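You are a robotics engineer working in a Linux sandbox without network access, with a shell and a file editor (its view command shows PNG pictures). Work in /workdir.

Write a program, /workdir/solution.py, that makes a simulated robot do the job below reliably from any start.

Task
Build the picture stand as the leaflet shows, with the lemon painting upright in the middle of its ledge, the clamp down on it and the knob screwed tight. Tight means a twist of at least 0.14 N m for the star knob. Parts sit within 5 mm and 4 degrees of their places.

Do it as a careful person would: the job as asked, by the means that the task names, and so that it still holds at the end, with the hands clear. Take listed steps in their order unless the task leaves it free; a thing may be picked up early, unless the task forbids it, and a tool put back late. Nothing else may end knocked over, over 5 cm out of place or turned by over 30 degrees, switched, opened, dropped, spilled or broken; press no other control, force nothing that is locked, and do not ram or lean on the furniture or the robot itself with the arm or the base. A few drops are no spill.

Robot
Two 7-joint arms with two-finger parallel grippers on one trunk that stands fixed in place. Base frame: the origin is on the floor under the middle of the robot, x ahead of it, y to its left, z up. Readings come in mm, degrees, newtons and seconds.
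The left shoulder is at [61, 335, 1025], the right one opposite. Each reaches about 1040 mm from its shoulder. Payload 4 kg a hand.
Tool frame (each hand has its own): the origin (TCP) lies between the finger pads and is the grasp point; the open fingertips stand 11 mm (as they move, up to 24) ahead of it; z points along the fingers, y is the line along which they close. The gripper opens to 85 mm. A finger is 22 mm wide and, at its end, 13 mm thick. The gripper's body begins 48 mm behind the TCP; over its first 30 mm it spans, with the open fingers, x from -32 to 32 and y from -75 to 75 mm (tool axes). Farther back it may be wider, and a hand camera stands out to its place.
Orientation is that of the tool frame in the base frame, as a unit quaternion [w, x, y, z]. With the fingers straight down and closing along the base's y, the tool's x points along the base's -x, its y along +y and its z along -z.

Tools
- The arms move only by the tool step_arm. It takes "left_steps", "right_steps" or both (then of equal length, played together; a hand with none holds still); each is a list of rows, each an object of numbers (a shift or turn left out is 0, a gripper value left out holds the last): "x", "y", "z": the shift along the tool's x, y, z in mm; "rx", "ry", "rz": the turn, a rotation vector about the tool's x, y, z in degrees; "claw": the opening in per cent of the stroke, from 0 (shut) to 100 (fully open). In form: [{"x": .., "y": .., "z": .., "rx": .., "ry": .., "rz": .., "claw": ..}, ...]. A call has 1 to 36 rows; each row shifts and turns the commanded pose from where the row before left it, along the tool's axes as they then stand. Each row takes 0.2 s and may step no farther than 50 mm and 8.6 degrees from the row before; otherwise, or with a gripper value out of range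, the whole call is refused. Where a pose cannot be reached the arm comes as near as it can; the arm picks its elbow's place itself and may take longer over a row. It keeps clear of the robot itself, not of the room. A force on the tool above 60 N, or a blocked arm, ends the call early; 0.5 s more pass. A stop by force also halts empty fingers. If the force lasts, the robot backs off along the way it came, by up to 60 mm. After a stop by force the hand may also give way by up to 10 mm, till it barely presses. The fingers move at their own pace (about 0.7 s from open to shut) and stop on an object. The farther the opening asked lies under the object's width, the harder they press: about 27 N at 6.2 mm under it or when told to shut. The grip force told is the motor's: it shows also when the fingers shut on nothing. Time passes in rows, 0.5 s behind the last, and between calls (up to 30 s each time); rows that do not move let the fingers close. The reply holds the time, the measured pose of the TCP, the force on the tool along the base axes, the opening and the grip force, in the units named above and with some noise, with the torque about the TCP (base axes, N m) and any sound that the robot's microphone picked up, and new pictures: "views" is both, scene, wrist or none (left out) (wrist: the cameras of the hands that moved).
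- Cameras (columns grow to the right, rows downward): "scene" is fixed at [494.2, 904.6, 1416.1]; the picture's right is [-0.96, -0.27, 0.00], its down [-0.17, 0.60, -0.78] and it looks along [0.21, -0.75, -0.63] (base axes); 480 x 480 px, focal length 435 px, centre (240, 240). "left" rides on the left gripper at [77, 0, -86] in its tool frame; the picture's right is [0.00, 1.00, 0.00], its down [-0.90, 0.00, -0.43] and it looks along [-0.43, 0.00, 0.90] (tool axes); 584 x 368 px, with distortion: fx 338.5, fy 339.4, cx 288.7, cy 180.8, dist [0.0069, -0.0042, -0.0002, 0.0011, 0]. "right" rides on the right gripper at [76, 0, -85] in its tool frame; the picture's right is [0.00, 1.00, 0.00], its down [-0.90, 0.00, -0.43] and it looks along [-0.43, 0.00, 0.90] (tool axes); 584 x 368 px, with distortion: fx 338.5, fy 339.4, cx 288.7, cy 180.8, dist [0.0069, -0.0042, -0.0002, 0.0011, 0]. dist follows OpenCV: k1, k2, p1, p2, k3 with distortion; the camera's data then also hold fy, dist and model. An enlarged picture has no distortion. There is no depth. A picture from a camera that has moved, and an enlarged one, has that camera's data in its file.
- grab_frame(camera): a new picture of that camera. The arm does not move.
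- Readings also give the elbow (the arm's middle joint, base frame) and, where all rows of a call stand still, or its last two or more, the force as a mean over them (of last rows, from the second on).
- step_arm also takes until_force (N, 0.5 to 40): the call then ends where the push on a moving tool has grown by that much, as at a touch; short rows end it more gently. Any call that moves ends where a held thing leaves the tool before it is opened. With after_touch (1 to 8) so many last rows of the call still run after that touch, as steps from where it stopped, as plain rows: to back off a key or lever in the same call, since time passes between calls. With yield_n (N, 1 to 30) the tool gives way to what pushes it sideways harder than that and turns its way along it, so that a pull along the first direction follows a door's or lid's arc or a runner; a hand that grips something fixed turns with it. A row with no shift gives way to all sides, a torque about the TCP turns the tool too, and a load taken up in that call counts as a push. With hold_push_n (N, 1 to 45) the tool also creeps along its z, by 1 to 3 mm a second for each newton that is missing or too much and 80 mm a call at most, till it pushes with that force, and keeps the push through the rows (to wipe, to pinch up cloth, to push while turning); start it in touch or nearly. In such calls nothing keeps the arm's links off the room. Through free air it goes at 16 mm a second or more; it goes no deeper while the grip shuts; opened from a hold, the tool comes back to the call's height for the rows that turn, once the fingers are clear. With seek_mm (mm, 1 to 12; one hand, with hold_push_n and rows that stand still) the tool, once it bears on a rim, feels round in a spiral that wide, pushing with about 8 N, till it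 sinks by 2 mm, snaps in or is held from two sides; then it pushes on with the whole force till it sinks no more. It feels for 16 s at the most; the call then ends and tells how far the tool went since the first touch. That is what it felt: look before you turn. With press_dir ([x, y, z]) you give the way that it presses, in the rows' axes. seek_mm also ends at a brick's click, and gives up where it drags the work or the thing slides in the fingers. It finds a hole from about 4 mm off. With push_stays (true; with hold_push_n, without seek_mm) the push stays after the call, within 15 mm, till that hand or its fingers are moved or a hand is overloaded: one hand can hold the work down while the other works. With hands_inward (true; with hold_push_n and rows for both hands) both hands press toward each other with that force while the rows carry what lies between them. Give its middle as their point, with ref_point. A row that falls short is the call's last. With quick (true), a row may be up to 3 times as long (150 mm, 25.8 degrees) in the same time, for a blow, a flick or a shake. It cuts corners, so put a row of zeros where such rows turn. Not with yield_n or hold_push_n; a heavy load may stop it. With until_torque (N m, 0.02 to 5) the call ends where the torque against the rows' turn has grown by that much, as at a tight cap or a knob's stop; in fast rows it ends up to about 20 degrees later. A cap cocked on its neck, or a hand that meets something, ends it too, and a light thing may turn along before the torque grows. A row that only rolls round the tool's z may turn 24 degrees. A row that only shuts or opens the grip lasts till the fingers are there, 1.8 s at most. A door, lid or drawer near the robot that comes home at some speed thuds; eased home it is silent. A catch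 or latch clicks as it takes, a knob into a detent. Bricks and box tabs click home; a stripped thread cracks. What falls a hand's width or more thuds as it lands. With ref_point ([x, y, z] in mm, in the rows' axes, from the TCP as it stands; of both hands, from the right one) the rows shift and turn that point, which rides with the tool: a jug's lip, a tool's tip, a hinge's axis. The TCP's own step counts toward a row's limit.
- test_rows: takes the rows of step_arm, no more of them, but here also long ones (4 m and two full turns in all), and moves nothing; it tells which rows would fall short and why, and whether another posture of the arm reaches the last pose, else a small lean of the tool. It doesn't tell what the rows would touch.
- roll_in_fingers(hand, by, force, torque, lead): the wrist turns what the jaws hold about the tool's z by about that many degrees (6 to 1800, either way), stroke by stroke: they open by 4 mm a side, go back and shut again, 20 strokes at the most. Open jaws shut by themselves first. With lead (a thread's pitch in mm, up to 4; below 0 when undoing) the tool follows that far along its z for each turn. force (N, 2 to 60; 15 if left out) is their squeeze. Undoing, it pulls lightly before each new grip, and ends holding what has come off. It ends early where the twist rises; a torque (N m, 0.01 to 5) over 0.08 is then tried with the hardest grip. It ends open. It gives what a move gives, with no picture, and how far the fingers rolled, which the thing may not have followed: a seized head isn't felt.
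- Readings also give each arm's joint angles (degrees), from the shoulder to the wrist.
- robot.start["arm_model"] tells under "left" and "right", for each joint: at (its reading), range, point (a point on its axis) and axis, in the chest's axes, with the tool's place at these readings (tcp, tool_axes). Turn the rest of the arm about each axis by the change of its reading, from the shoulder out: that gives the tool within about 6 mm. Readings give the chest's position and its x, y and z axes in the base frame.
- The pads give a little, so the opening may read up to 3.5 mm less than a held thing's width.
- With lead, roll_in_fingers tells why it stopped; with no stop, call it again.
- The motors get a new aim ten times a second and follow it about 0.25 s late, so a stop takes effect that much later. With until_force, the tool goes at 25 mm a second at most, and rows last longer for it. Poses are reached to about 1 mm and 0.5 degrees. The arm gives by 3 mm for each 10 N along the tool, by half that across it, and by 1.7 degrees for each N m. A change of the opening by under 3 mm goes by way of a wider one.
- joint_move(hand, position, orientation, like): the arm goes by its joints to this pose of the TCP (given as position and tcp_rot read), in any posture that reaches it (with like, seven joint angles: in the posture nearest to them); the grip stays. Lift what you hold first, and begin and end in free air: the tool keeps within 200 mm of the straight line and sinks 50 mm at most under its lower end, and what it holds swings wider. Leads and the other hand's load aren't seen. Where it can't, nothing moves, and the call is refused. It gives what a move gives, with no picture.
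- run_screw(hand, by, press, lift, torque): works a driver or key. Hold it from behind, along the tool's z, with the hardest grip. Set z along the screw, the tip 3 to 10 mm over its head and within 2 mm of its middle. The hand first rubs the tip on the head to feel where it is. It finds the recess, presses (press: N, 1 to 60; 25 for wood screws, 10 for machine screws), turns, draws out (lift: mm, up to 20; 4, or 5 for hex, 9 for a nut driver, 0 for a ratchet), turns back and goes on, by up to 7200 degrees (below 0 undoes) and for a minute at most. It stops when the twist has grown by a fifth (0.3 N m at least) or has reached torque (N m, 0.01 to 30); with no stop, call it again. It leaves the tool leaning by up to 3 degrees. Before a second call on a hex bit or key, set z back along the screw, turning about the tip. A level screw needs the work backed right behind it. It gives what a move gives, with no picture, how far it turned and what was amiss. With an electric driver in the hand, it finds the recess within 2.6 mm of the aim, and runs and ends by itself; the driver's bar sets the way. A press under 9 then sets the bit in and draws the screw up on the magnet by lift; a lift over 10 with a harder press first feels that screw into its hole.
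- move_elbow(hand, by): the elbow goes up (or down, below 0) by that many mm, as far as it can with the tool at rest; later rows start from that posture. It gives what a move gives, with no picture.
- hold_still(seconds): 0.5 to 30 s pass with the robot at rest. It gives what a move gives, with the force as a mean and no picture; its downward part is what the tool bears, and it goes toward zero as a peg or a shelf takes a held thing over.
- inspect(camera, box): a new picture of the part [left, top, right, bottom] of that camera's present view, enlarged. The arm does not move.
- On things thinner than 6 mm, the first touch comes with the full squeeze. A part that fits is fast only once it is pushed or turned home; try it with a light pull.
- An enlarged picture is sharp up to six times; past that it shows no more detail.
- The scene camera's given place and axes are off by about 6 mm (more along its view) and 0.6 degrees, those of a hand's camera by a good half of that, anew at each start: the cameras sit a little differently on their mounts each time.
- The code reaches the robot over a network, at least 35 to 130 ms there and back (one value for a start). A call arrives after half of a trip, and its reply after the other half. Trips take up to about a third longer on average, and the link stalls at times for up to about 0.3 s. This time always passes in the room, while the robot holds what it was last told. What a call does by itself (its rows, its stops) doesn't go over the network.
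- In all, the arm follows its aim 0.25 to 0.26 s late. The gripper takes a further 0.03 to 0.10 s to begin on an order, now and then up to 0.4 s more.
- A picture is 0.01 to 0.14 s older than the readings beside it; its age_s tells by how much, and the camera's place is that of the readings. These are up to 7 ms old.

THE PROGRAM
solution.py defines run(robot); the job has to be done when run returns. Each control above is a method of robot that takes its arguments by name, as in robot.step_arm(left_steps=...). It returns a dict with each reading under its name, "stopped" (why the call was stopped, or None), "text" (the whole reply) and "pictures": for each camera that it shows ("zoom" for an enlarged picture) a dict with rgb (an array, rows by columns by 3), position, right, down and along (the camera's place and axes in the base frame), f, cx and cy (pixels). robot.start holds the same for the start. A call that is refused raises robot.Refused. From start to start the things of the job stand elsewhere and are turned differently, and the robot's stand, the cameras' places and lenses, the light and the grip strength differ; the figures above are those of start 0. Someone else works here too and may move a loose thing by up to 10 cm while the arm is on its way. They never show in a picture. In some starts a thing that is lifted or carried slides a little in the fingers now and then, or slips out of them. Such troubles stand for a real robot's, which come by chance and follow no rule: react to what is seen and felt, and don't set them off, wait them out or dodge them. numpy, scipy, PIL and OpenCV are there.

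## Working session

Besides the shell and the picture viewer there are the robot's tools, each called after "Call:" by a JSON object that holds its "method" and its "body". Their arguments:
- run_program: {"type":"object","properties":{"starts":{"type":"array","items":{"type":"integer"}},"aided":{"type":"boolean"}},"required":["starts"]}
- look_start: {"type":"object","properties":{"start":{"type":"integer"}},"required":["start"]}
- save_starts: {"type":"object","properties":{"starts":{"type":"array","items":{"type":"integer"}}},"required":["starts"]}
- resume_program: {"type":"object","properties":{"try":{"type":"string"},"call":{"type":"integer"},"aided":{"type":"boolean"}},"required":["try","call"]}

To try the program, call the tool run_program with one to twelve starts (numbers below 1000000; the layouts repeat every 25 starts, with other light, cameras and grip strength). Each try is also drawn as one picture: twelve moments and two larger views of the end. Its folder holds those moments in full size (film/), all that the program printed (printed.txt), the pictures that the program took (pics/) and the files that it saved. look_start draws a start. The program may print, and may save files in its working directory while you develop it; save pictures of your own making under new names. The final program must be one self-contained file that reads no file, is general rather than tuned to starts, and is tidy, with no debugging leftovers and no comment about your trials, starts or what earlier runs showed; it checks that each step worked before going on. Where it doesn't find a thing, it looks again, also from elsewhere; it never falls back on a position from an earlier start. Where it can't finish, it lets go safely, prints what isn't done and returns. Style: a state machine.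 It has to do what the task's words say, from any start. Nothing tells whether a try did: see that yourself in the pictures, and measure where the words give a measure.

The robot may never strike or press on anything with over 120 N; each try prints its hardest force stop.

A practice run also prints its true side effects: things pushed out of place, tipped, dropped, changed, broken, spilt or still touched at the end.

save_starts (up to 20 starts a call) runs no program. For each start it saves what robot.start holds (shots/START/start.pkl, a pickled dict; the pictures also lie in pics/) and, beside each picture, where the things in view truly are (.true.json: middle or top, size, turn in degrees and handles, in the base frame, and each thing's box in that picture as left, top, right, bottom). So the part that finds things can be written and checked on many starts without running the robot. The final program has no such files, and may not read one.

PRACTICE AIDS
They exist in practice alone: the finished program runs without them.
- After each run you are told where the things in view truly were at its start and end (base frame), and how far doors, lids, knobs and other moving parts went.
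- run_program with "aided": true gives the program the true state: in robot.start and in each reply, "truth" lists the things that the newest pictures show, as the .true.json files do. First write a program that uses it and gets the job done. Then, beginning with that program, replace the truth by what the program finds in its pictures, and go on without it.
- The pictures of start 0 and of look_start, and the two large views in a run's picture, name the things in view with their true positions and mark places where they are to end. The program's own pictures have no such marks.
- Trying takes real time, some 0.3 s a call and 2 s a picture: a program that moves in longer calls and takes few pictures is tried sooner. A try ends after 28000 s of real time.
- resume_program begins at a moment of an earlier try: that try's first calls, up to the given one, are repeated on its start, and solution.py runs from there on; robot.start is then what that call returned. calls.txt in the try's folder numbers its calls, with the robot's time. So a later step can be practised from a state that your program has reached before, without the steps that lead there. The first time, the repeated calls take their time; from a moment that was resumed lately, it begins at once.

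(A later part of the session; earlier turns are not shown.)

```bash
cd /workdir; cat dev/n_hands.py dev/k_cell.py
```

```text
# ------------------------------------------------------------ handling parts

NUDGES = ((0.0, 0.0), (0.0, 0.0), (0.0, -0.9), (0.0, 0.9), (0.9, 0.0), (-0.9, 0.0))
LIGHT_PUSH = 2.5
ON_THE_MAST = ("ledge", "rail", "clamp")
TENON_TOP = 18.0
ROLLING_HAND = Boxes.of([(-60, 60, -60, 60, -160, -100)], 45.0)
THREAD = 10.3
TORQUE = 0.35
FINGERS_OFF_CLAMP = 27.5


class Hands:
    """Takes parts, lays them down and fits them."""

    def __init__(self, cell, eyes):
        self.cell, self.eyes, self.parts = cell, eyes, cell.parts

    def make_way(self, arm, track):
        """Parks the other arm if it stands near the track."""
        other, sweep = self.cell.rig.other(arm), swept(arm, track)
        if gap(other.boxes().at(np.eye(4)[None]), sweep, 60.0)[0] < 60.0:
            self.cell.park(other, sweep)

    def check_grip(self, plan):
        if not plan.width - 4.5 < plan.arm.opening < plan.width + 4.5:
            raise BadHold(f"the fingers stand at {plan.arm.opening:.0f} mm on the {plan.part.name}")

    def approach(self, plan):
        """Brings the open fingers round the part; returns the rest of the tool's path."""
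        arm, part, planned = plan.arm, plan.part, plan.part.pose
        self.make_way(arm, plan.take_track)
        self.cell.travel(arm, plan.take_track[0])
        arm.grip(plan.opening)
        arm.way_out = [arm.pose]
        for k in (1, 2):
            self.still_there(part, arm)
            path = part.pose @ inv(planned) @ plan.take_path
            if arm.line(path[k], pace=4.0, rest=2, until_force=6.0):
                self.cell.lose(part)
                raise Trouble(f"the fingers met something on their way to the {part.name}")
        self.still_there(part, arm)
        path = part.pose @ inv(planned) @ plan.take_path[2:]
        if difference(arm.pose, path[0])[0] > 0.8:
            arm.line(path[0], pace=2.0, until_force=6.0)
        return path[1:]

    def still_there(self, part, arm):
        if not self.eyes.confirm(part, [self.cell.picture(arm)]):
            self.cell.lose(part)
            raise Trouble(f"the {part.name} is no longer where it was")

    def grasp(self, plan):
        """Closes the fingers on the part; returns the rest of the tool's path."""
        arm, part = plan.arm, plan.part
        path = self.approach(plan)
        arm.grip(0.0)
        self.check_grip(plan)
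        arm.load, part.hold, part.stuck = part, inv(plan.grasp), False
        return path

    def take(self, plan):
        arm, path = plan.arm, self.grasp(plan)
        arm.way_out = list(path)
        if arm.line(path[0], pace=4.0, until_force=16.0) or arm.line(path[1], pace=8.0):
            raise Trouble(f"the {plan.part.name} did not come up")
        arm.way_out = []
        self.check_grip(plan)

    def draw_near(self, plan):
        """Slides the painting in its rest to where it can be lifted out upright."""
        arm, painting, rest = plan.arm, plan.part, self.parts["rest"]
        planned = painting.pose
        path = self.approach(plan)
        before, goal = painting.pose, painting.pose @ inv(planned) @ plan.way[-1]

        def go(poses, opening):
            stopped = arm.line(*poses, pace=3.0, until_force=10.0)
            arm.way_out = [arm.pose @ shift(z=-55.0)]
            if stopped:
                self.cell.lose(painting)
                raise Trouble("the painting's rest does not slide")
            arm.grip(opening)

        go(path[:1], plan.width + 26.0)
        go(path[1:2], plan.width + 13.0)
        go(path[2:3], 0.0)
        self.check_grip(plan)
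        go(raised(path[3:8], 0.7), plan.width + 13.0)
        go(path[8:9], plan.width + 26.0)
        go(path[9:10], plan.opening)
        arm.line(*path[10:], pace=4.0, until_force=8.0)
        arm.way_out, painting.pose, rest.pose = [], goal, goal @ inv(IN_REST)
        self.cell.drawn = self.cell.drawn @ inv(before) @ goal
        self.still_there(painting, arm)
        rest.pose = painting.pose @ inv(IN_REST)

    def push_back(self, plan):
        """Pushes the empty rest toward its place and looks where it has got to."""
        arm, rest, path = plan.arm, plan.part, plan.take_path
        self.make_way(arm, plan.take_track)
        self.cell.travel(arm, plan.take_track[0])
        arm.grip(0.0)
        stopped = arm.line(path[2], pace=4.0, until_force=5.0) or arm.line(*path[3:-2], pace=2.5, until_force=8.0)
        arm.line(arm.pose @ shift(z=-60.0), pace=8.0)
        arm.grip(60.0)
        pictures, step = [self.cell.picture(arm)], inv(rest.pose) @ plan.way[-1]
        guesses = [rest.pose @ shift(y=a * step[1, 3]) @ turn(EZ, b * heading(step))
                   for a, b in itertools.product((0.0, 0.4, 0.7, 1.0, 1.3), (0.0, 0.5, 0.8, 1.1, 1.4, 1.7))]
        body = max((refit(rest, T, pictures, self.cell.things(rest), 9.0) for T in guesses),
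                   key=lambda body: body.support + body.weakest)
        dev_confirm(self.eyes, rest, body, pictures)  # DEV
        pose = body.pose if borne_out(body) else plan.way[-1]
        self.cell.drawn, rest.pose = self.cell.drawn @ inv(rest.pose) @ pose, pose
        if stopped:
            raise Trouble("the painting's rest cannot be pushed back")

    def let_go(self, plan):
        """Opens the fingers and draws them back."""
        arm, part = plan.arm, plan.part
        part.pose, part.hold, arm.load = arm.pose @ part.hold, None, None
        arm.way_out = [arm.pose @ shift(z=-60.0)]
        arm.grip(plan.width + SLACK)
        if arm.line(arm.pose @ shift(z=-25.0), pace=4.0, until_force=6.0) or arm.line(*arm.way_out, pace=10.0):
            raise Trouble(f"the fingers caught on something when leaving the {part.name}")
        arm.way_out = []

    def back_out(self, plan):
        """After a trouble: notes a part that has left the fingers, and takes the hand into free air."""
        arm, part = plan.arm, plan.part
        arm.wait(1.0)
        if arm.load and arm.opening < plan.width - 4.5:
            part.pose, arm.load = arm.pose @ part.hold, None
            self.cell.lose(part, upset=True)
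            arm.way_out = [arm.pose @ shift(z=-60.0)] if arm.way_out else []
        if arm.way_out and not arm.load and arm.opening < plan.opening - 3.0:
            arm.grip(plan.opening)
        way, arm.way_out, arm.aim = arm.way_out, [], arm.pose
        if way:
            arm.line(*way, pace=4.0, until_force=15.0)

    def sights(self, plan):
        """The points that the other hand's camera should have in view while the part is put in place."""
        part = plan.part
        if not plan.fits:
            return np.concatenate([part.shape.boxes.at(T).corners() for T in (plan.way[0], plan.way[-1])])
        sides = np.array(list(itertools.product((-1, 1), (-1, 1), (0, 1)))) * (32.0, 22.0, 25.0)
        return np.concatenate([apply(self.aim_of(part, h), sides) for h in (2.0, part.entry + 8.0)]
                              + [self.joint_points(part, part.entry / 2)])

    def sweep(self, plan):
        """The room that the arm takes up while it puts the part in place."""
        groups = [swept(plan.arm, plan.put_track, plan.width + SLACK)]
        if plan.fits and plan.part.name == "knob":
            groups.append(ROLLING_HAND.at(plan.way[-1] @ plan.grasp))
        return Boxes.join(groups)

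    def watch_over(self, plan):
        """Takes the other hand's camera to where it sees the part being put in place; tells whether it could."""
        across = (plan.way[-1] @ plan.grasp)[:3, 1]
        if plan.fits and plan.part.name == "knob":
            across = self.parts["base"].pose[:3, 0]
        return self.eyes.watch(self.cell.rig.other(plan.arm), self.sights(plan),
                               lambda direction: 1.0 - abs(direction @ across), self.sweep(plan))

    def bring(self, plan):
        """Brings the held part to the start of its way, with the other hand's camera watching."""
        arm, eye = plan.arm, self.cell.rig.other(plan.arm)
        watching = self.watch_over(plan) and eye.pose[:3, 3].tolist()
        if not watching:
            self.make_way(arm, plan.put_track)
        elif plan.fits:
            self.eyes.measure([self.cell.picture(eye)])
        self.cell.travel(arm, plan.put_track[0])
        self.check_grip(plan)
        if not watching or np.linalg.norm(eye.pose[:3, 3] - watching) > 20.0:
            self.watch_over(plan)

    def set_down(self, plan):
        arm, part, place = plan.arm, plan.part, plan.way[-1]
        part.hold = self.eyes.rough_hold(arm, arm.pose, [self.cell.picture(a) for a in self.cell.arms])
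        self.check_slide(plan)
        tool, arm.way_out = place @ inv(part.hold), [arm.pose]
        arm.settle(raised(tool, LIFT - 5.0))
        stopped = arm.line(raised(tool, 6.0), pace=4.0, until_force=5.0)
        if stopped or not arm.line(raised(tool, -5.0), pace=1.0, until_force=3.0):
            raise Trouble(f"the {part.name} did not come down on the table")
        self.check_grip(plan)
        self.let_go(plan)
        part.pose = place
        if not self.eyes.confirm(part, [self.cell.picture(a) for a in self.cell.arms]):
            self.cell.lose(part, upset=True)

    def put_back(self, plan):
        """Lowers the part, however it sits in the fingers, where it was taken from."""
        arm = plan.arm
        self.make_way(arm, plan.take_track)
        self.cell.travel(arm, plan.take_track[-1])
        arm.way_out = [arm.pose]
        arm.line(raised(arm.pose, -LIFT - 12.0), pace=2.0, until_force=4.0)
        self.let_go(plan)
        self.cell.lose(plan.part, upset=True)

    def check_slide(self, plan):
        distance, angle = difference(inv(plan.part.hold), plan.grasp)
        if distance > 9.0 or angle > 7.0:
            raise Trouble(f"the {plan.part.name} has slid in the fingers")

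    def aim_of(self, part, height):
        """The pose that the part should have at a height over its seat, on the stand as last measured."""
        beam, parts = self.parts["base"].pose @ BEAM, self.parts
        if part.name == "knob":
            return parts["clamp"].pose @ INSERT @ shift(z=height)
        if part.name == "painting":
            ledge = frame(parts["ledge"].pose[:3, 3], beam[:3, :3])
            yaw = heading(inv(beam) @ parts["ledge"].pose)
            return ledge @ turn(EZ, yaw) @ part.seat @ shift(0.0, -np.interp(height, (12, 30), (0.4, 4.0)), height)
        if part.name not in ON_THE_MAST:
            return beam @ part.seat @ shift(z=height)
        mast = parts["mast"].pose @ shift(z=MORTISE)
        mast = mast @ turn(EZ, -heading(inv(beam) @ mast))
        if part.name == "ledge":
            mast = between(beam, mast, np.interp(height, (170.0, 230.0), (0.0, 1.0)))
        aim = mast @ part.seat @ shift(z=height)
        if part.name == "rail" and height < 40.0:
            right, left = (apply(inv(aim) @ parts[name].pose, 181.0 * EZ) for name in ("right post", "left post"))
            yaw = np.degrees(np.arctan2(*(right - left)[1::-1]))
            aim = aim @ shift(*(right + left)[:2] / 2) @ turn(EZ, yaw)
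        return aim

    def joint_points(self, part, height):
        """Points round the joint that the part meets next, when it is at that height."""
        wide = part.name == "painting" or (part.name in ("ledge", "rail") and height < part.entry)
        x = 112.0 if wide else 34.0
        return apply(self.aim_of(part, height), list(itertools.product((-x, x), (-22.0, 22.0), (-35.0, 30.0))))

    def height_of(self, arm):
        part = arm.load
        return (inv(self.aim_of(part, 0.0)) @ arm.pose @ part.hold)[2, 3]

    def look_at_joint(self, plan, twice=False):
        """Measures the stand and the held part; twice, the other hand also looks from a second side."""
        arm, eye = plan.arm, self.cell.rig.other(plan.arm)
        points = self.joint_points(plan.part, self.height_of(arm))
        pictures = [self.cell.picture(arm), self.cell.picture(eye), self.cell.picture(eye, points)]
        first = unit(points.mean(0) - pictures[1].pose[:3, 3])
        if twice and self.eyes.watch(eye, points, lambda d: (d @ first) ** 2, self.sweep(plan)):
            pictures += [self.cell.picture(eye), self.cell.picture(eye, points)]
        self.eyes.measure(pictures, arm)

    def relabel(self, plan):
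        """Names the held part's sides so that it ends at its seat, not at a twin of it."""
        part, tool = plan.part, plan.way[-1] @ plan.grasp
        seat = self.parts["base"].pose @ BEAM @ part.seat
        twin = min(part.twins, key=lambda twin: difference(tool @ part.hold @ twin, seat)[1])
        part.hold, plan.grasp, plan.way = part.hold @ twin, inv(twin) @ plan.grasp, [T @ twin for T in plan.way]

    def tool_at(self, arm, height, x=0.0, y=0.0, yaw=0.0):
        """The tool pose that has the held part at a height over its seat, and a little off if so asked."""
        return self.aim_of(arm.load, height) @ shift(x, y) @ turn(EZ, yaw) @ inv(arm.load.hold)

    def lower(self, plan, height, pace, force):
        """Lowers the held part along its way; tells whether it got to that height unhindered."""
        arm, start = plan.arm, self.height_of(plan.arm)
        goals = [self.tool_at(arm, h) for h in np.linspace(start, height, int(abs(start - height) / 20.0) + 3)[1:]]
        stopped = arm.line(*goals, pace=pace, until_force=force)
        self.check_grip(plan)
        print("    at", plan.part.name, round(self.height_of(arm), 1), bool(stopped), arm.force)  # DEV
        return not stopped

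    def feel_in(self, plan, mouth):
        """Circles wider and wider under a light push till the part sinks past the mouth; tells whether it did."""
        arm, angles = plan.arm, np.linspace(0.0, 2.0 * np.pi, 13)
        down = -arm.pose[:3, :3].T @ self.aim_of(plan.part, 0.0)[:3, 2]
        for radius in (0.8, 1.3, 1.8, 2.3, 2.8):
            height = self.height_of(arm)
            circle = [self.tool_at(arm, height, radius * np.cos(a), radius * np.sin(a), 0.3 * radius * np.sin(2.0 * a))
                      for a in angles + 4.0 * radius]
            arm.line(*circle, self.tool_at(arm, height), hold_push_n=LIGHT_PUSH, press_dir=down.tolist())
            self.check_grip(plan)
            print("    felt", radius, round(self.height_of(arm), 1), arm.force)  # DEV
            if self.height_of(arm) < mouth - 5.0:
                return True
        return False

    def pass_mouth(self, plan, mouth):
        """Takes the part from over the mouth of a joint into it, looking anew whenever it is held up."""
        arm, close_fit = plan.arm, mouth < 30.0 and plan.part.name != "painting"
        for attempt in range(4):
            arm.settle(self.tool_at(arm, mouth + 8.0))
            self.look_at_joint(plan, twice=close_fit or attempt > 0)
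            self.check_slide(plan)
            arm.settle(self.tool_at(arm, mouth + 3.5))
            if self.lower(plan, mouth - (7.0 if close_fit else 20.0), 0.5 if close_fit else 1.0, 3.5):
                return
            if self.feel_in(plan, mouth if close_fit else mouth - 13.0):
< truncated lines 297-329 >
...f(arm) + 2.0), pace=1.0, until_force=6.0)
        raise Trouble(f"the {plan.part.name} does not go home")

    def on_axis(self, arm, height, roll=0.0):
        """The tool pose that holds the knob in line with the insert, rolled on from how it is now."""
        aim = self.aim_of(arm.load, height)
        return aim @ turn(EZ, heading(inv(aim) @ arm.pose @ arm.load.hold) - roll) @ inv(arm.load.hold)

    def start_thread(self, plan):
        """Sets the knob's stud into the insert and turns it till the thread holds it against a light pull."""
        arm = plan.arm
        self.look_at_joint(plan)
        self.check_slide(plan)
        arm.way_out = [arm.pose]
        for x, y in NUDGES:
            arm.line(self.on_axis(arm, 14.0), pace=3.0, until_force=8.0)
            arm.line(*(self.on_axis(arm, 14.0, roll) for roll in np.linspace(0.0, -160.0 - arm.roll, 16)))
            arm.way_out = [arm.pose]
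            for height in (8.0, 3.0):
                arm.settle(self.on_axis(arm, height))
                self.look_at_joint(plan)
            nudge = self.aim_of(arm.load, 0.0)[:3, :3] @ (x, y, 0.0)
            arm.settle(moved(self.on_axis(arm, 2.5), nudge))
            stopped = arm.line(moved(self.on_axis(arm, -4.0), nudge), pace=0.4, until_force=2.5)
            self.check_grip(plan)
            print("    touch", bool(stopped), round(self.height_of(arm), 1), arm.force)  # DEV
            if stopped and self.height_of(arm) > -2.5:
                continue
            for _ in range(2):
                arm.line(*(self.on_axis(arm, self.height_of(arm), roll) for roll in np.linspace(0.0, 160.0, 28)[1:]),
                         hold_push_n=3.0)
            print("    turned", round(self.height_of(arm), 1), arm.force)  # DEV
            held = arm.line(arm.pose @ shift(z=-5.0), pace=0.4, until_force=4.5)
            self.look_at_joint(plan)
            print("    pull", bool(held), round(self.height_of(arm), 1), arm.force)  # DEV
            if self.height_of(arm) < -3.5:
                return
        raise Trouble("the knob's thread does not take")

    def knob_height(self, arm):
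        """Looks how far the stud's tip stands over the mouth of the insert."""
        knob, eye = self.parts["knob"], self.cell.rig.other(arm)
        pictures = [self.cell.picture(arm), self.cell.picture(eye), self.cell.picture(eye, self.joint_points(knob, 0.0))]
        poses = [self.aim_of(knob, height) @ turn(EZ, roll) for height in (-6.0, -9.5) for roll in (0, 15, 30, 45)]
        bodies = [Body(knob.shape, T, Freedom(T, (1.5, 1.5, 3.0, 0.5, 0.5, 10.0))) for T in poses]
        for body in bodies:
            fit_bodies([body], pictures, self.cell.things(knob), 4.0)
        knob.pose = max(bodies, key=lambda body: body.support + body.weakest).pose
        if not borne_out(self.eyes.measure(pictures)[knob]):
            self.cell.lose(knob, upset=True)
            raise Trouble("the knob is not to be seen in the clamp")
        return (inv(self.aim_of(knob, 0.0)) @ knob.pose)[2, 3]

    def leave_in_thread(self, plan):
        arm, knob = plan.arm, plan.part
        knob.pose, knob.hold, knob.fitted, arm.load = arm.pose @ knob.hold, None, True, None
        arm.way_out = [arm.pose @ shift(z=-60.0)]
        arm.grip(plan.width + SLACK)

    def tighten(self, plan):
        """Rolls the knob on in the fingers till it bears on the mast with the torque asked."""
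        arm, knob = plan.arm, plan.part
        if not arm.way_out:
            self.watch_over(plan)
            self.cell.travel(arm, plan.put_track[-1])
        self.knob_height(arm)
        for _ in range(8):
            axis = self.aim_of(knob, FINGERS_OFF_CLAMP + fingertip(plan.width))
            star = apply(inv(axis) @ knob.pose, STAR[1] * EZ)
            tool = tool_frame(apply(axis, star * (1, 1, 0)), -axis[:3, 2], arm.pose[:3, 1])
            arm.way_out = [tool @ shift(z=-60.0)]
            if arm.line(tool, pace=3.0, until_force=6.0):
                raise Trouble("the fingers met something on their way to the knob")
            stopped = arm.rig.call("roll_in_fingers", hand=arm.name, by=900.0, force=15.0, torque=TORQUE, lead=0.1)
            arm.aim, arm.way_out = arm.pose, [arm.pose @ shift(z=-60.0)]
            height = self.knob_height(arm)
            print("    height", round(height, 2), stopped)  # DEV
            if stopped and "torque" in stopped and height < 1.5 - THREAD:
                arm.line(*arm.way_out, pace=4.0, until_force=6.0)
                arm.way_out = []
                return
        raise Trouble("the knob does not come tight")

    def check_seat(self, part):
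        """Looks whether the part that was just let go sits at its place."""
        part.fitted = True
        body = self.eyes.measure([self.cell.picture(arm) for arm in self.cell.arms], fresh=[part])[part]
        print("    seated", part.name, np.round(difference(part.pose, self.parts["base"].pose @ BEAM @ part.seat), 1))  # DEV
        if not (borne_out(body) and self.eyes.in_place(part, part.pose)):
            self.cell.lose(part, upset=True)
            raise Trouble(f"the {part.name} is not seen at its place")
# ---------------------------------------------------------- the work place

SURVEY = {"right": (((730, -110), 20, 76, 90), ((680, -400), -40, 66, 140), ((720, -310), -5, 72, 180),
                    ((730, -40), 30, 70, 200), ((730, -300), 0, 76, 270)),
          "left": (((700, 470), 5, 76, 90), ((690, 520), 15, 72, 165), ((720, 260), -10, 72, 180),
                   ((720, 60), -35, 70, 210), ((730, 200), -10, 76, 270))}
RESTING_PLACES = ((400, 300, 1090), (340, 270, 1150), (420, 330, 1300), (380, 520, 1150))


def swept(arm, track, opening=85.0):
    """Boxes of the arm at the postures of a track."""
    tools, points = arm.kin.forward(track[np.unique(np.linspace(0, len(track) - 1, 4).astype(int))])
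    limbs = limb_boxes(arm.kin, points)
    return Boxes.join([limbs.item(i) for i in range(len(tools))] + [hand_boxes(opening).at(T) for T in tools])


def views(target, distance, azimuth, elevation, rolls):
    """Tool poses whose camera looks at the target, a little above the fingers in its picture."""
    z, x = rot(EZ, azimuth) @ rot(EY, elevation) @ EX, rot(EZ, azimuth) @ EY
    camera = frame(np.asarray(target) - distance * z, np.stack([x, np.cross(z, x), z], 1))
    return np.array([camera @ turn(EZ, roll) @ turn(EX, -5.0) @ inv(CAMERA_MOUNT) for roll in rolls])


class Room:
    """The table and what bounds it; cautious until it has been seen."""

    def __init__(self):
        self.table, self.front, self.wall = TABLE_HEIGHT, 440.0, -450.0
        self.leaflet, self.leaflet_half = shift(900.0, 300.0), 400.0
        self.clutter = 200.0

    def place_leaflet(self, foot):
        """From points on the near outline of its white sheet, most of which lie on its foot."""
        fits = []
        for angle in np.arange(-30.0, 30.5, 1.0):
            local = foot @ rot(EZ, angle)[:2, :2]
            near = np.percentile(local[:, 0], 8)
            fits.append(((np.abs(local[:, 0] - near) < 6.0).sum(), angle, near))
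        count, angle, near = max(fits)
        if count > 50:
            local = foot @ rot(EZ, angle)[:2, :2]
            along = local[local[:, 0] < near + 15.0, 1]
            self.leaflet = turn(EZ, angle) @ shift(near - 5.0, (along.min() + along.max()) / 2)
            self.leaflet_half = max(np.ptp(along) / 2 + 15.0, 450.0 - np.ptp(along) / 2)

    def boxes(self):
        top, half = self.table, self.leaflet_half
        leaflet = Boxes.of([(x, 300, -half, half, top, top + z) for x, z in ((0, 70), (25, 150), (55, 285))])
        return Boxes.join([leaflet.at(self.leaflet),
                           Boxes.of([(self.front, 1400, -900, 1600, top - 60, top + self.clutter),
                                     (-600, 1400, self.wall - 200, self.wall, 0, 2600),
                                     (self.front, 1400, self.wall + 1260, 1600, top, top + 70)])])


class Cell:
    """The robot among the things: free moves and pictures.

    Drawn is how far the robot has moved the painting's rest from its place.
    """

    def __init__(self, robot):
        self.rig = Rig(robot)
        self.arms = list(self.rig.arms.values())
        self.room = Room()
        self.parts = make_parts()
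        self.drawn = np.eye(4)
        self.rng = np.random.default_rng(0)

    def things(self, *without):
        """Boxes of the parts that stand or lie at known places."""
        return Boxes.join(part.boxes() for part in self.parts.values()
                          if part.pose is not None and part.hold is None and part not in without)

    def lose(self, part, upset=False):
        """Notes that the part has to be looked for; upset, it may lie on any side."""
        if not upset and in_its_rest(part, part.pose):
            self.parts["rest"].pose = None
        part.last_seen, part.pose, part.hold = apply(part.pose, part.shape.middle), None, None
        part.fitted, part.stuck, part.upset = False, False, part.upset or upset

    def obstacles(self, *without):
        return Boxes.join([self.room.boxes(), self.things(*without)])

    def space(self, arm):
        load = arm.load.shape.boxes.at(arm.load.hold) if arm.load else None
        return Space(arm.kin, self.obstacles(), Boxes.join([TRUNK, self.rig.other(arm).boxes()]), arm.opening, load)

    def risk(self, a, b):
        """How bad it would be for a part to fall between the places a and b; 1 at the least."""
        (x, y, z), room = np.moveaxis((a + b) / 2, -1, 0), self.room
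        inside = np.minimum(np.minimum(x - room.front, 900.0 - x), np.minimum(y - room.wall, 720.0 - y))
        risk = 1.0 + (z - room.table) / 150.0 + np.maximum(110.0 - inside, 0.0) / 15.0
        for part in (self.parts["base"], self.parts["painting"]):
            if part.pose is not None and part.hold is None:
                risk += np.maximum(170.0 - np.hypot(x - part.pose[0, 3], y - part.pose[1, 3]), 0.0) / 40.0
        return risk

    def way_to(self, arm, q, straight=True):
        """Joint waypoints to the posture q, or None; a load stays low and over the table if it can."""
        space, start, path = self.space(arm), arm.joints, None
        if arm.load and np.abs(q - start).max() > 15.0:
            path = space.carrying(start, q, apply(arm.load.hold, arm.load.shape.middle), self.risk, self.rng)
        for space.brink in ([self.room.front] if arm.load else []) + [-np.inf]:
            path = path or space.route(start, q, self.rng, straight)
        return path and [leg for a, b in zip([start] + path, path) for leg in space.legs(a, b)]

    def reach(self, arm, q):
        """Moves through free air to the posture q; tells whether there was a way."""
        for attempt in range(5):
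            way = self.way_to(arm, q, attempt < 2)
            if way is None:
                return False
            if all(arm.swing(leg) for leg in way):
                return True
        return False

    def travel(self, arm, q):
        """Reaches the posture q, with the other arm parked first if need be."""
        if not self.reach(arm, q):
            self.park(self.rig.other(arm), swept(arm, np.linspace(arm.joints, q, 4)))
            if not self.reach(arm, q):
                raise Trouble(f"no free way for the {arm.name} arm")

    def go_to_any(self, arm, poses, costs=0.0, keep_clear=None):
        """Travels to the best of the poses; tells whether one could be reached."""
        space, costs = self.space(arm), np.broadcast_to(costs, len(poses))
        if keep_clear is not None:
            space.robot = Boxes.join([space.robot, keep_clear])
        near = np.flatnonzero(space.within_reach(poses))
        near, failed = near[np.argsort(costs[near])], []
        for some in np.split(near, np.arange(150, len(near), 150)):
            index, q, swivel, _ = space.postures(poses[some], 8.0)
            cost = (costs[some][index] + 0.25 * np.abs(swivel)
                    + 0.4 * np.linalg.norm((q - arm.joints) * JOINT_COST, axis=1))
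            for batch in np.split(q[np.argsort(cost)], np.arange(300, len(q), 300)):
                for goal in batch[space.clearance(batch) >= 25.0] if len(batch) else ():
                    if all(np.abs(goal - other).max() > 40.0 for other in failed):
                        if self.reach(arm, goal):
                            return True
                        failed.append(goal)
                    if len(failed) == 2:
                        return False
        return False

    def picture(self, arm, points=None):
        """A picture of the arm's camera, enlarged about the points if some are given."""
        arm.steady()
        robot, box = self.rig.robot, None
        if points is not None:
            c = apply(inv(arm.pose @ arm.mount), points)
            pixels = LENS[1:] + LENS[0] * c[:, :2] / np.maximum(c[:, 2:], 20.0)
            low, high = np.maximum(pixels.min(0), 0), np.minimum(pixels.max(0), PICTURE_SIZE)
            share = max(((high - low) / PICTURE_SIZE).max(), 1 / 6)
            if share < 0.85:
                corner = np.clip((low + high - share * PICTURE_SIZE) / 2, 0, (1 - share) * PICTURE_SIZE)
                box = np.r_[corner, corner + share * PICTURE_SIZE].tolist()
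        if box is None:
            data = robot.grab_frame(camera=arm.name)["pictures"][arm.name]
        else:
            data = robot.inspect(camera=arm.name, box=box)["pictures"]["zoom"]
        fingers = finger_boxes(arm.opening).at(arm.pose).grown(2.0)
        return Picture(data, arm, arm.pose[:3, 3], Boxes.join([fingers, self.rig.other(arm).boxes(False)]))

    def park(self, arm, keep_clear=None):
        """Takes the arm back from the table's middle, unless it holds a part."""
        side = 1.0 if arm.name == "left" else -1.0
        poses = np.array([tool_frame((x, side * y, z), rot(EY, -lean) @ -EZ, rot(EZ, roll) @ EY)
                          for x, y, z in RESTING_PLACES for lean in (0, 25, 60) for roll in range(0, 360, 45)])
        costs = np.repeat(25.0 * np.arange(len(RESTING_PLACES)), 24)
        return not arm.load and (self.go_to_any(arm, poses, costs, keep_clear) or self.go_to_any(arm, poses, costs))

    def survey(self, arm, variety=0.0):
        """Pictures of the arm's side of the table from several places; variety scatters them."""
        pictures = []
        for (x, y), azimuth, elevation, roll in SURVEY[arm.name]:
            x, y, azimuth = (x, y, azimuth) + variety * self.rng.uniform(-1.0, 1.0, 3) * (80.0, 60.0, 30.0)
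            turns = np.array([0, 20, -20, 40, -40])
            poses = np.concatenate([views((x, y, self.room.table), distance, azimuth, elevation, roll + turns)
                                    for distance in (460.0, 520.0)])
            if self.go_to_any(arm, poses, np.r_[np.abs(turns), np.abs(turns) + 15]):
                pictures.append(self.picture(arm))
        return pictures
```

```bash
cd /workdir; cat dev/m_eyes.py dev/j_find.py
```

```text
# ------------------------------------------------------ watching the work

FOUND = 0.38
FINDING_ORDER = ("base", "painting", "ledge", "mast", "rail", "right post", "left post", "clamp", "knob", "block")
UNSURE = (3.0, 3.0, 5.0, 2.0, 2.0, 2.0)

# How a fitted part settles in its play: the pivot's height, the shift back, the lean and the spread of all that.
SETTLING = {"mast": (14.0, 0.0, -1.05, (0.2, 0.1, 0.4, 0.3, 0.3, 0.4)),
            "right post": (14.0, 0.0, -0.95, (0.2, 0.1, 0.4, 0.15, 0.2, 0.4)),
            "left post": (14.0, 0.0, -0.95, (0.2, 0.1, 0.4, 0.15, 0.2, 0.4)),
            "ledge": (0.0, 0.2, 0.0, (0.4, 0.3, 0.2, 0.3, 0.15, 0.6)),
            "rail": (0.0, 2.5, -0.4, (0.8, 0.5, 0.4, 0.4, 0.2, 0.3)),
            "painting": (0.0, -0.5, -1.8, (1.5, 1.0, 0.3, 0.5, 0.15, 0.6)),
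            "clamp": (0.0, 3.2, -1.2, (1.2, 0.8, 0.6, 0.3, 0.3, 0.4))}


def in_fingers(part, tool):
    """The freedom of a held part: it slides and turns between the pads, and hardly otherwise."""
    about_x, _, about_z = 0.3 * telling(part.shape, part.hold)
    return Freedom(tool, (4.0, 0.12, 4.0, about_x, 4.0, about_z))


def settled(part, base):
    """The likely pose of a part in the stand, and its freedom there."""
    height, back, lean, spread = SETTLING[part.name]
    pivot = base @ BEAM @ part.seat @ shift(0.0, back, height) @ turn(EX, lean)
    return pivot @ shift(z=-height), Freedom(pivot, spread)


def unsettled(part, pose):
    """The pose and the freedom of a part that is only thought to be at that pose."""
    return pose, Freedom(pose, np.r_[np.ones(3), telling(part.shape) ** 0.75] * UNSURE)


def borne_out(body):
    return body.seen > 25.0 and body.support > 0.42 and body.weakest > 0.2


class Eyes:
    """Finds the parts and measures where they are."""

    def __init__(self, cell):
        self.cell, self.parts, self.room = cell, cell.parts, cell.room

    def free_arms(self):
        return [arm for arm in self.cell.arms if not arm.load]

    def survey(self, variety=0.0):
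        pictures = []
        for arm in self.free_arms()[::-1]:
            self.cell.park(self.cell.rig.other(arm))
            pictures += self.cell.survey(arm, variety)
        return pictures

    def learn_room(self, pictures):
        self.room.table = calibrate(self.cell.arms, pictures)
        for arm in self.cell.arms:
            arm.table_colour = table_colour([p for p in pictures if p.arm is arm], self.room.table)
        survey_room(self.room, pictures)

    def missing(self):
        return [self.parts[name] for name in FINDING_ORDER if self.parts[name].pose is None]

    def find(self, pictures, centre=None):
        """Looks in the pictures for the missing parts, on the whole table or round the centre."""
        low, high = np.array([self.room.front - 10.0, self.room.wall]), np.array([1100.0, self.room.wall + 1260.0])
        if centre is not None:
            centre = np.clip(centre[:2], low, high)
            low, high = np.maximum(low, centre - 260.0), np.minimum(high, centre + 260.0)
        grid, overheads = Grid(low[0], high[0], low[1], high[1], 2.5), {}
        adrift = self.stand() if self.parts["base"].pose is None else []
        hiders = self.cell.things(*adrift)
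        for part in self.missing():
            if part.material not in overheads:
                overheads[part.material] = Overhead(pictures, grid, part.material, hiders)
            overhead, things = overheads[part.material], self.cell.things(*adrift)
            if part.upset and centre is not None:
                quality, pose = locate_upset(part, pictures, overhead, things, self.room.table)
            else:
                rests = part.rests if part.upset else part.rests[:1]
                quality, pose = locate(part, pictures, overhead, rests, things, self.room.table)
            if quality > FOUND:
                dev_found(self, part, pose, pictures)  # DEV
                self.place(part, pose)

    def place(self, part, pose):
        """Notes where a part was found, and so where the things that go with it are."""
        part.pose = pose
        if in_its_rest(part, pose) and self.parts["rest"].pose is None:
            self.parts["rest"].pose = pose @ inv(IN_REST)
        if part.name == "base":
            for member in self.stand()[1:]:
                member.pose = pose @ BEAM @ member.seat

    def find_on_stand(self, part, pictures):
        """Looks along the part's way to its seat for it; notes it as fitted or as stuck on the way."""
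        self.measure(pictures)
        seat, things, bodies = settled(part, self.parts["base"].pose)[0], self.cell.things(part), []
        for height in np.arange(0.0, part.entry - 2.0, 9.0):
            body = Body(part.shape, *unsettled(part, seat @ shift(z=height)))
            fit_bodies([body], pictures, things, 6.0)
            bodies.append(body)
        body = max(bodies, key=lambda body: body.support + body.weakest)
        dev_confirm(self, part, body, pictures)  # DEV
        if borne_out(body) and body.support + body.weakest > 0.85:
            part.pose, part.fitted = body.pose, self.in_place(part, body.pose)
            part.stuck = not part.fitted

    def in_place(self, part, pose):
        """Whether a part at that pose sits where it belongs in the stand."""
        off = inv(self.parts["base"].pose @ BEAM @ part.seat) @ pose
        return off[2, 3] < 3.0 and close_to(off, np.eye(4), 6.5, 4.0)

    def look_at_stand(self):
        """Pictures of the whole stand from two sides."""
        beam, pictures = self.parts["base"].pose @ BEAM, []
        points = apply(beam, list(itertools.product((-110.0, 110.0), (-45.0,), (10.0, 130.0, 250.0))))
        for arm in self.free_arms():
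            side = rot(EZ, -35.0 if arm.name == "left" else 35.0) @ beam[:3, 1]
            if self.watch(arm, points, lambda direction: 1.0 - direction @ side):
                pictures.append(self.cell.picture(arm))
        return pictures

    def look_about(self, centre):
        """Pictures of a place on the table from above and from two sides."""
        arm = min(self.free_arms(), key=lambda arm: np.linalg.norm(arm.kin.shoulder - centre))
        self.cell.park(self.cell.rig.other(arm))
        target, pictures = np.r_[centre[:2], self.room.table], []
        for azimuth, elevation in ((0.0, 80.0), (50.0, 62.0), (-50.0, 62.0)):
            offsets = list(itertools.product((0.0, 70.0, 140.0), (0.0, -20.0, 20.0), (0.0, -10.0, -20.0, -30.0)))
            poses = [views(target, 400.0 + d, azimuth + a, elevation + e, np.arange(0.0, 360.0, 45.0))
                     for d, a, e in offsets]
            costs = np.repeat(np.abs(offsets) @ (0.3, 1.0, 2.0), 8)
            if self.cell.go_to_any(arm, np.concatenate(poses), costs):
                pictures.append(self.cell.picture(arm))
        return pictures

    def confirm(self, part, pictures, enough=25.0):
        """Refits a part that lies on the table; false if enough of it should show but it isn't there."""
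        body = refit(part, part.pose, pictures, self.cell.things(part))
        dev_confirm(self, part, body, pictures)  # DEV
        if borne_out(body):
            part.pose = body.pose
        return borne_out(body) or body.seen < enough

    def review(self, pictures):
        """Notes which of the loose parts in view are no longer at their places."""
        for part in self.parts.values():
            loose = part.pose is not None and part.hold is None and not (part.fitted or part.stuck)
            if loose and part.name in FINDING_ORDER and not self.confirm(part, pictures, 4.0 * part.shape.size):
                self.cell.lose(part)

    def stand(self):
        return [self.parts["base"]] + [self.parts[name] for name in ORDER if self.parts[name].fitted]

    def measure(self, pictures, arm=None, fresh=()):
        """Refits the stand and what the arm holds. Returns each part's body; fresh parts were just let go."""
        base, *members = self.stand()
        slide = on_table(base.shape, base.pose)
        bodies = {base: Body(base.shape, base.pose, slide)}
        for part in members:
            known = part.name in SETTLING and part not in fresh
            pose, play = settled(part, base.pose) if known else unsettled(part, part.pose)
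            bodies[part] = Body(part.shape, pose, slide, play)
        if arm:
            tool = next((p.tool for p in pictures if p.arm is arm), arm.pose)
            bodies[arm.load] = Body(arm.load.shape, tool @ self.rough_hold(arm, tool, pictures),
                                    in_fingers(arm.load, tool))
        fit_bodies(list(bodies.values()), pictures, self.cell.things(*bodies), 5.0)
        dev_measure(self, bodies, pictures, arm)  # DEV
        if sum(bodies[part].seen * (bodies[part].support - 0.35) for part in self.stand()) < 20.0:
            raise StandMoved("the stand is not where it was")
        for part in self.stand():
            part.pose = bodies[part].pose
        if arm:
            if not borne_out(bodies[arm.load]):
                raise BadHold(f"cannot make out how the {arm.load.name} sits in the fingers")
            arm.load.hold = inv(tool) @ bodies[arm.load].pose
        return bodies

    def rough_hold(self, arm, tool, pictures):
        """How the held part sits in the fingers, even if it has slid far."""
        part, things, best = arm.load, self.cell.things(), None
        slides = sorted(itertools.product((0.0, -10.0, 10.0), (0.0, -10.0, 10.0), (0, -7, 7, -14, 14, -24, 24)),
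                        key=np.linalg.norm)
        for x, z, angle in slides:
            body = Body(part.shape, tool @ shift(x, 0.0, z) @ turn(EY, angle) @ part.hold, in_fingers(part, tool))
            fit_bodies([body], pictures, things, 8.0)
            if best is None or body.support + body.weakest > best.support + best.weakest + 0.05:
                best = body
            if borne_out(best) and best.support + best.weakest > 1.1:
                break
        return inv(tool) @ best.pose

    def watch(self, arm, points, skew, keep_clear=None):
        """Takes the arm's camera to where it sees the points; skew tells from 0 to 1 how bad a line of sight is."""
        middle = (points.min(0) + points.max(0)) / 2
        size = np.linalg.norm(points - middle, axis=1).max()
        hiders = Boxes.join([self.cell.things()] + ([] if keep_clear is None else [keep_clear]))
        up = (self.parts["base"].pose @ BEAM)[:3, 2]
        rolls, poses, costs = np.arange(0.0, 360.0, 45.0), [], []
        for azimuth, elevation in itertools.product(np.arange(-180.0, 180.0, 15.0), (10.0, 25.0, 40.0, 55.0, 70.0)):
            direction = rot(EZ, azimuth) @ rot(EY, elevation) @ EX
            covered = hidden(middle - 330.0 * direction, points - 4.0 * direction, hiders, 1.0).mean()
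            cost = 200.0 * covered + 130.0 * skew(direction) + 120.0 * max(0.0, 0.45 + direction @ up)
            for distance in (260.0, 340.0, 430.0):
                poses.append(views(middle, distance, azimuth, elevation, rolls))
                costs.append(np.full(len(rolls), cost + 0.1 * distance + 300.0 * max(0.0, size / distance - 0.45)))
        return self.cell.go_to_any(arm, np.concatenate(poses), np.concatenate(costs), keep_clear)


# ------------------------------------------------------------ finding things

DIRECTIONS = 16
LEMON_SPOTS = {"lemon": ((-35, 48), (35, 48), (0, 72)), "teal": ((-70, 130), (70, 130), (40, 145), (-40, 145)),
               "cloth": ((-85, 12), (85, 12))}


def table_colour(pictures, table):
    grid = Grid(560.0, 900.0, -420.0, 600.0, 8.0)
    return np.median(np.concatenate([
        p.from_above(p.tone, grid, table)[p.from_above(p.unblocked(), grid, table, cv2.INTER_NEAREST) > 0]
        for p in pictures]), 0)


def colour_of(picture, material, blur=1.0):
    """An image in which the material stands out from the table, and a mask of where it may be."""
    ratio = cv2.GaussianBlur(picture.tone, (0, 0), blur) / picture.arm.table_colour + 0.02
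    light, blue = ratio.mean(2), ratio[..., 2] / ratio[..., 0]
    if material == "beech":
        return np.log(light), (light > 1.06) & (blue < 1.13)
    if material == "walnut":
        purple = np.log(ratio[..., 0] * ratio[..., 2] / ratio[..., 1] ** 2)
        return 6.0 * np.clip(purple, 0.0, 0.06), (purple > 0.025) & (blue < 1.11)
    if material == "plastic":
        return np.log(blue), (light < 1.15) & (blue > 1.17) & (blue < 1.42)
    if material == "canvas":
        return np.clip((blue - 1.3) / 0.2, 0.0, 1.0) * light ** 2 * 0.5, blue > 1.35
    masks = {"teal": blue > 1.4, "lemon": blue < 0.75, "cloth": (blue > 1.07) & (blue < 1.35),
             "paper": (light > 1.15) & (blue > 1.13), "off table": blue > 1.09}
    return light, masks[material]


class Overhead:
    """Where a material and its edges lie on level planes, by the vote of several pictures."""

    def __init__(self, pictures, grid, material, hiders=None):
        self.grid, self.layers, self.sources = grid, {}, []
        for picture in pictures:
            scale = (picture.pose[2, 3] - TABLE_HEIGHT + 40.0) / picture.f
            contrast, mask = colour_of(picture, material, float(np.clip(0.6 * grid.step / scale, 0.8, 6.0)))
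            seen = picture.unblocked(hiders) > 0
            self.sources.append((picture, np.dstack([contrast, mask, seen]).astype(np.float32)))

    def layer(self, z):
        """Edge strength by outward direction, the material's share, and the number of views."""
        z = 4.0 * round(z / 4.0)
        if z not in self.layers:
            total = np.zeros((4,) + self.grid.shape, np.float32)
            for picture, image in self.sources:
                contrast, mask, seen = cv2.split(picture.from_above(image, self.grid, z))
                seen = cv2.erode((seen > 0.99).astype(np.float32), np.ones((3, 3)))
                gx, gy = (-cv2.Sobel(contrast, cv2.CV_32F, *order, scale=0.125) for order in ((0, 1), (1, 0)))
                norm = np.sqrt(gx ** 2 + gy ** 2 + 0.03 ** 2)
                total += seen * np.stack([gx / norm, gy / norm, mask, seen])
            gx, gy, share = total[:3] / np.maximum(total[3], 1.0)
            size = np.hypot(gx, gy) + 1e-6
            angles = np.arange(DIRECTIONS) * 2 * np.pi / DIRECTIONS
            edges = [np.maximum(gx * float(np.cos(a)) + gy * float(np.sin(a)), 0) ** 3 / size ** 2 for a in angles]
            self.layers[z] = [cv2.dilate(e, np.ones((2, 2))) for e in edges], share, total[3]
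        return self.layers[z]


def top_outline(shape, rest):
    """Points of a resting shape's outline from above, with outward angles and weights."""
    rows = shape.rows
    n1, n2, tangent = (rows[:, k:k + 3] @ rest[:3, :3].T for k in (6, 9, 3))
    outward = unit(np.cross(tangent, EZ))
    outward *= np.sign((outward * (n1 + n2)).sum(1, keepdims=True))
    points = apply(rest, rows[:, :3]) + rows[:, 12:13] * (outward + 0.5 * EZ)
    keep = (np.maximum(n1[:, 2], n2[:, 2]) > 0.3) & (np.minimum(n1[:, 2], n2[:, 2]) < 0.1)
    keep &= (np.abs(tangent[:, 2]) < 0.7) & (np.abs((outward * (n1 + n2)).sum(1)) > 0.3)
    beside = points + 2.5 * outward
    beside[:, 2] = -5.0
    keep &= ~hidden(1e5 * EZ, beside, shape.boxes.at(rest))
    points, angle = points[keep], np.arctan2(outward[keep, 1], outward[keep, 0])
    side = np.round(angle / (np.pi / 2) + 0.01).astype(int) % 4
    chosen = [np.flatnonzero(side == k) for k in range(4)]
    chosen = [c[np.linspace(0, len(c) - 1, min(len(c) // 2 + 1, 12)).astype(int)] for c in chosen if len(c)]
    return [(points[c], angle[c]) for c in chosen]


def likely_poses(part, rest, overhead, table, count=6):
    """The best matches of a resting part's outline, as (score, pose)."""
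    grid, sides = overhead.grid, top_outline(part.shape, rest)
    period = 360.0
    for twin in part.lookalikes:
        R = (rest @ twin @ inv(rest))[:3, :3]
        if R[2, 2] > 0.99 and abs(heading(R)) > 1.0:
            period = min(period, abs(heading(R)))
    reach = max(np.linalg.norm(points[:, :2], axis=1).max() for points, _ in sides)
    yaws = np.linspace(0.0, period, int(np.radians(period) * max(reach, 35.0) / (2.2 * grid.step)) + 1)[:-1]
    pad, (h, w) = int(reach / grid.step) + 4, grid.shape
    padded = {}

    def shifted(z, index, xy):
        key = round(z / 4.0), index
        if key not in padded:
            edges, share, _ = overhead.layer(z)
            padded[key] = np.pad(share if index is None else edges[index], pad)
        r, c = np.round(xy / grid.step).astype(int) + pad
        return padded[key][r:r + h, c:c + w]

    peaks = []
    for yaw in yaws:
        R = rot(EZ, yaw)[:2, :2]
        edge, inside = np.ones((h, w), np.float32), np.zeros((h, w), np.float32)
        for points, angles in sides:
            angles = angles + np.radians(yaw)
            bins = np.round(angles * DIRECTIONS / (2 * np.pi)).astype(int) % DIRECTIONS
            spots, heights = points[:, :2] @ R.T, table + points[:, 2]
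            inner = spots - 4.5 * np.c_[np.cos(angles), np.sin(angles)]
            edge *= 0.15 + sum(shifted(*v) for v in zip(heights, bins, spots)) / len(spots)
            inside += sum(shifted(z, None, xy) for z, xy in zip(heights[::3], inner[::3])) / len(inner[::3])
        score = (edge ** (1.0 / len(sides)) - 0.15) * (0.3 + 0.7 * inside / len(sides))
        for _ in range(3):
            _, best, _, (c, r) = cv2.minMaxLoc(score)
            peaks.append((best, *grid.place(r - 0.5, c - 0.5), yaw))
            cv2.circle(score, (c, r), int(15.0 / grid.step), 0.0, -1)
    kept = []
    for peak in sorted(peaks, reverse=True):
        if len(kept) < count and all(np.hypot(peak[1] - k[1], peak[2] - k[2]) > 14.0
                                     or abs(wrap((peak[3] - k[3]) * 360.0 / period)) * period / 360.0 > 20.0
                                     for k in kept):
            kept.append(peak)
    return [(score, frame((x, y, table), rot(EZ, yaw)) @ rest) for score, x, y, yaw in kept]


def lemons_seen(T, pictures, blockers):
    """From -1 to 1: how well the colours on the painting's face agree with the pose T."""
    votes = []
    for picture, solids in zip(pictures, blockers):
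        eye = picture.pose[:3, 3]
        if unit(apply(inv(T), eye) - 80.0 * EZ)[1] > -0.2:
            continue
        for material, spots in LEMON_SPOTS.items():
            points = apply(T, [(x, -9.0, z) for x, z in spots])
            pixels = picture.project(points)[0]
            pixels = pixels[picture.inside(pixels, 3.0) & ~hidden(eye, points, solids)].round().astype(int)
            if len(pixels):
                votes += list(2.0 * colour_of(picture, material)[1][pixels[:, 1], pixels[:, 0]] - 1.0)
    return sum(votes) / (len(votes) + 2.0)


def on_table(shape, T, shift_spread=4.0):
    """The freedom of a shape that lies on the table."""
    return Freedom(frame(apply(T, shape.middle)),
                   (shift_spread, shift_spread, 0, 0, 0, 1.5 + 50.0 * shift_spread / shape.size))


def telling(shape, T=np.eye(4)):
    """From 0 to 1 for each axis: how well a turn about it shows in the shape at the pose T."""
    extent = np.ptp(apply(T, shape.boxes.corners()), axis=0)
    return np.minimum((extent @ extent - extent ** 2) / 170.0 ** 2, 1.0)


def refit(part, T, pictures, things, reach=6.0):
    """The body of a part that lies as in the pose T, and near it."""
    body = Body(part.shape, T, on_table(part.shape, T))
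    fit_bodies([body], pictures, things, reach)
    return body


def refit_propped(part, T, pictures, things):
    """The body of a part that is near the pose T and may be tilted any way."""
    spread = np.r_[np.full(3, 6.0), 2.0 + 6.0 * telling(part.shape) ** 0.25]
    body = Body(part.shape, T, Freedom(T @ frame(part.shape.middle), spread))
    fit_bodies([body], pictures, things, 9.0)
    return body


def locate(part, pictures, overhead, rests, things, table, fit=refit, tries=5):
    """The best reading of where a part lies, clear of the known things, as (quality, pose)."""
    candidates = [c for rest in rests for c in likely_poses(part, rest, overhead, table, 8 if len(rests) < 9 else 3)]
    candidates.sort(key=lambda c: -c[0])
    candidates = [(score, T) for score, T in candidates if gap(part.shape.boxes.at(T[None]), things)[0] > -8.0]
    results = [(0.0, None)]
    for score, T in candidates[:tries]:
        if score < max(0.2, 0.6 * candidates[0][0]):
            break
        body = fit(part, T, pictures, things)
        pose, quality = body.pose, np.sqrt(score * body.support) * min(1.0, body.seen / 60.0)
        if part.material == "canvas":
            blockers = [Boxes.join([p.blockers, things]) for p in pictures]
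            agreement, k = max((lemons_seen(pose @ twin, pictures, blockers), -k)
                               for k, twin in enumerate(part.lookalikes))
            pose, quality = pose @ part.lookalikes[-k], quality * (0.8 + 0.3 * agreement)
        if gap(part.shape.boxes.at(pose[None]), things)[0] > -5.0:
            results.append((quality, pose))
    print("   ", part.name, [round(float(r[0]), 2) for r in results[1:]])  # DEV
    return max(results, key=lambda r: r[0])


def locate_upset(part, pictures, overhead, things, table):
    """As locate, for a part that has fallen and may have come to lie on something."""
    flat = locate(part, pictures, overhead, part.rests, things, table, tries=8)
    if flat[0] > 0.75:
        return flat
    rests = part.rests + [T for rest in part.rests for T in part.shape.propped_poses(rest)]
    quality, pose = locate(part, pictures, overhead, rests, things, table, refit_propped, 16)
    propped = quality > flat[0] + 0.04 and gap(part.shape.boxes.at(pose[None]), things)[0] < 5.0
    return (quality, pose) if propped else flat


def survey_room(room, pictures):
    """Finds the table's front edge, the wall at its right end and the leaflet's foot."""
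    grid = Grid(380.0, 1200.0, -800.0, 800.0, 4.0)
    xs, ys = grid.place(np.arange(grid.shape[0]), np.zeros(grid.shape[0]))[:, 0], grid.y0 + 4.0 * np.arange(grid.shape[1])
    _, off, views_seen = Overhead(pictures, grid, "off table").layer(room.table)

    def border(places, share, seen):
        """Where, along the places, what isn't the table gives way to the table."""
        vote = np.cumsum((2.0 * share - 1.0) * np.minimum(seen, 20.0))
        return places[np.argmax(vote)] + grid.step / 2 if vote.max() > 40.0 else None

    seen = views_seen > 0
    middle = seen & (np.abs(ys - 50.0) < 450.0)
    room.front = border(xs[xs < 700], *(v[xs < 700] for v in share_of(off, middle, 1))) or room.front
    band = seen & ((xs > room.front + 30.0) & (xs < 900.0))[:, None]
    wall = border(ys[ys < -400], *(v[ys < -400] for v in share_of(off, band, 0)))
    room.wall = room.wall if wall is None else wall + 5.0
    paper = (Overhead(pictures, grid, "paper").layer(room.table)[1] > 0.7) & (xs > 760.0)[:, None] & (ys > room.wall + 200.0)
    paper = ndimage.binary_opening(ndimage.binary_closing(paper, iterations=2), iterations=2)
    labels, n = ndimage.label(paper)
    if n:
        sheet = labels == 1 + np.argmax(np.bincount(labels.ravel())[1:])
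        foot = np.c_[xs[sheet.argmax(0)], ys][sheet.any(0)]
        room.place_leaflet(foot)


def share_of(values, where, axis):
    count = where.sum(axis)
    return (values * where).sum(axis) / np.maximum(count, 1), count
```

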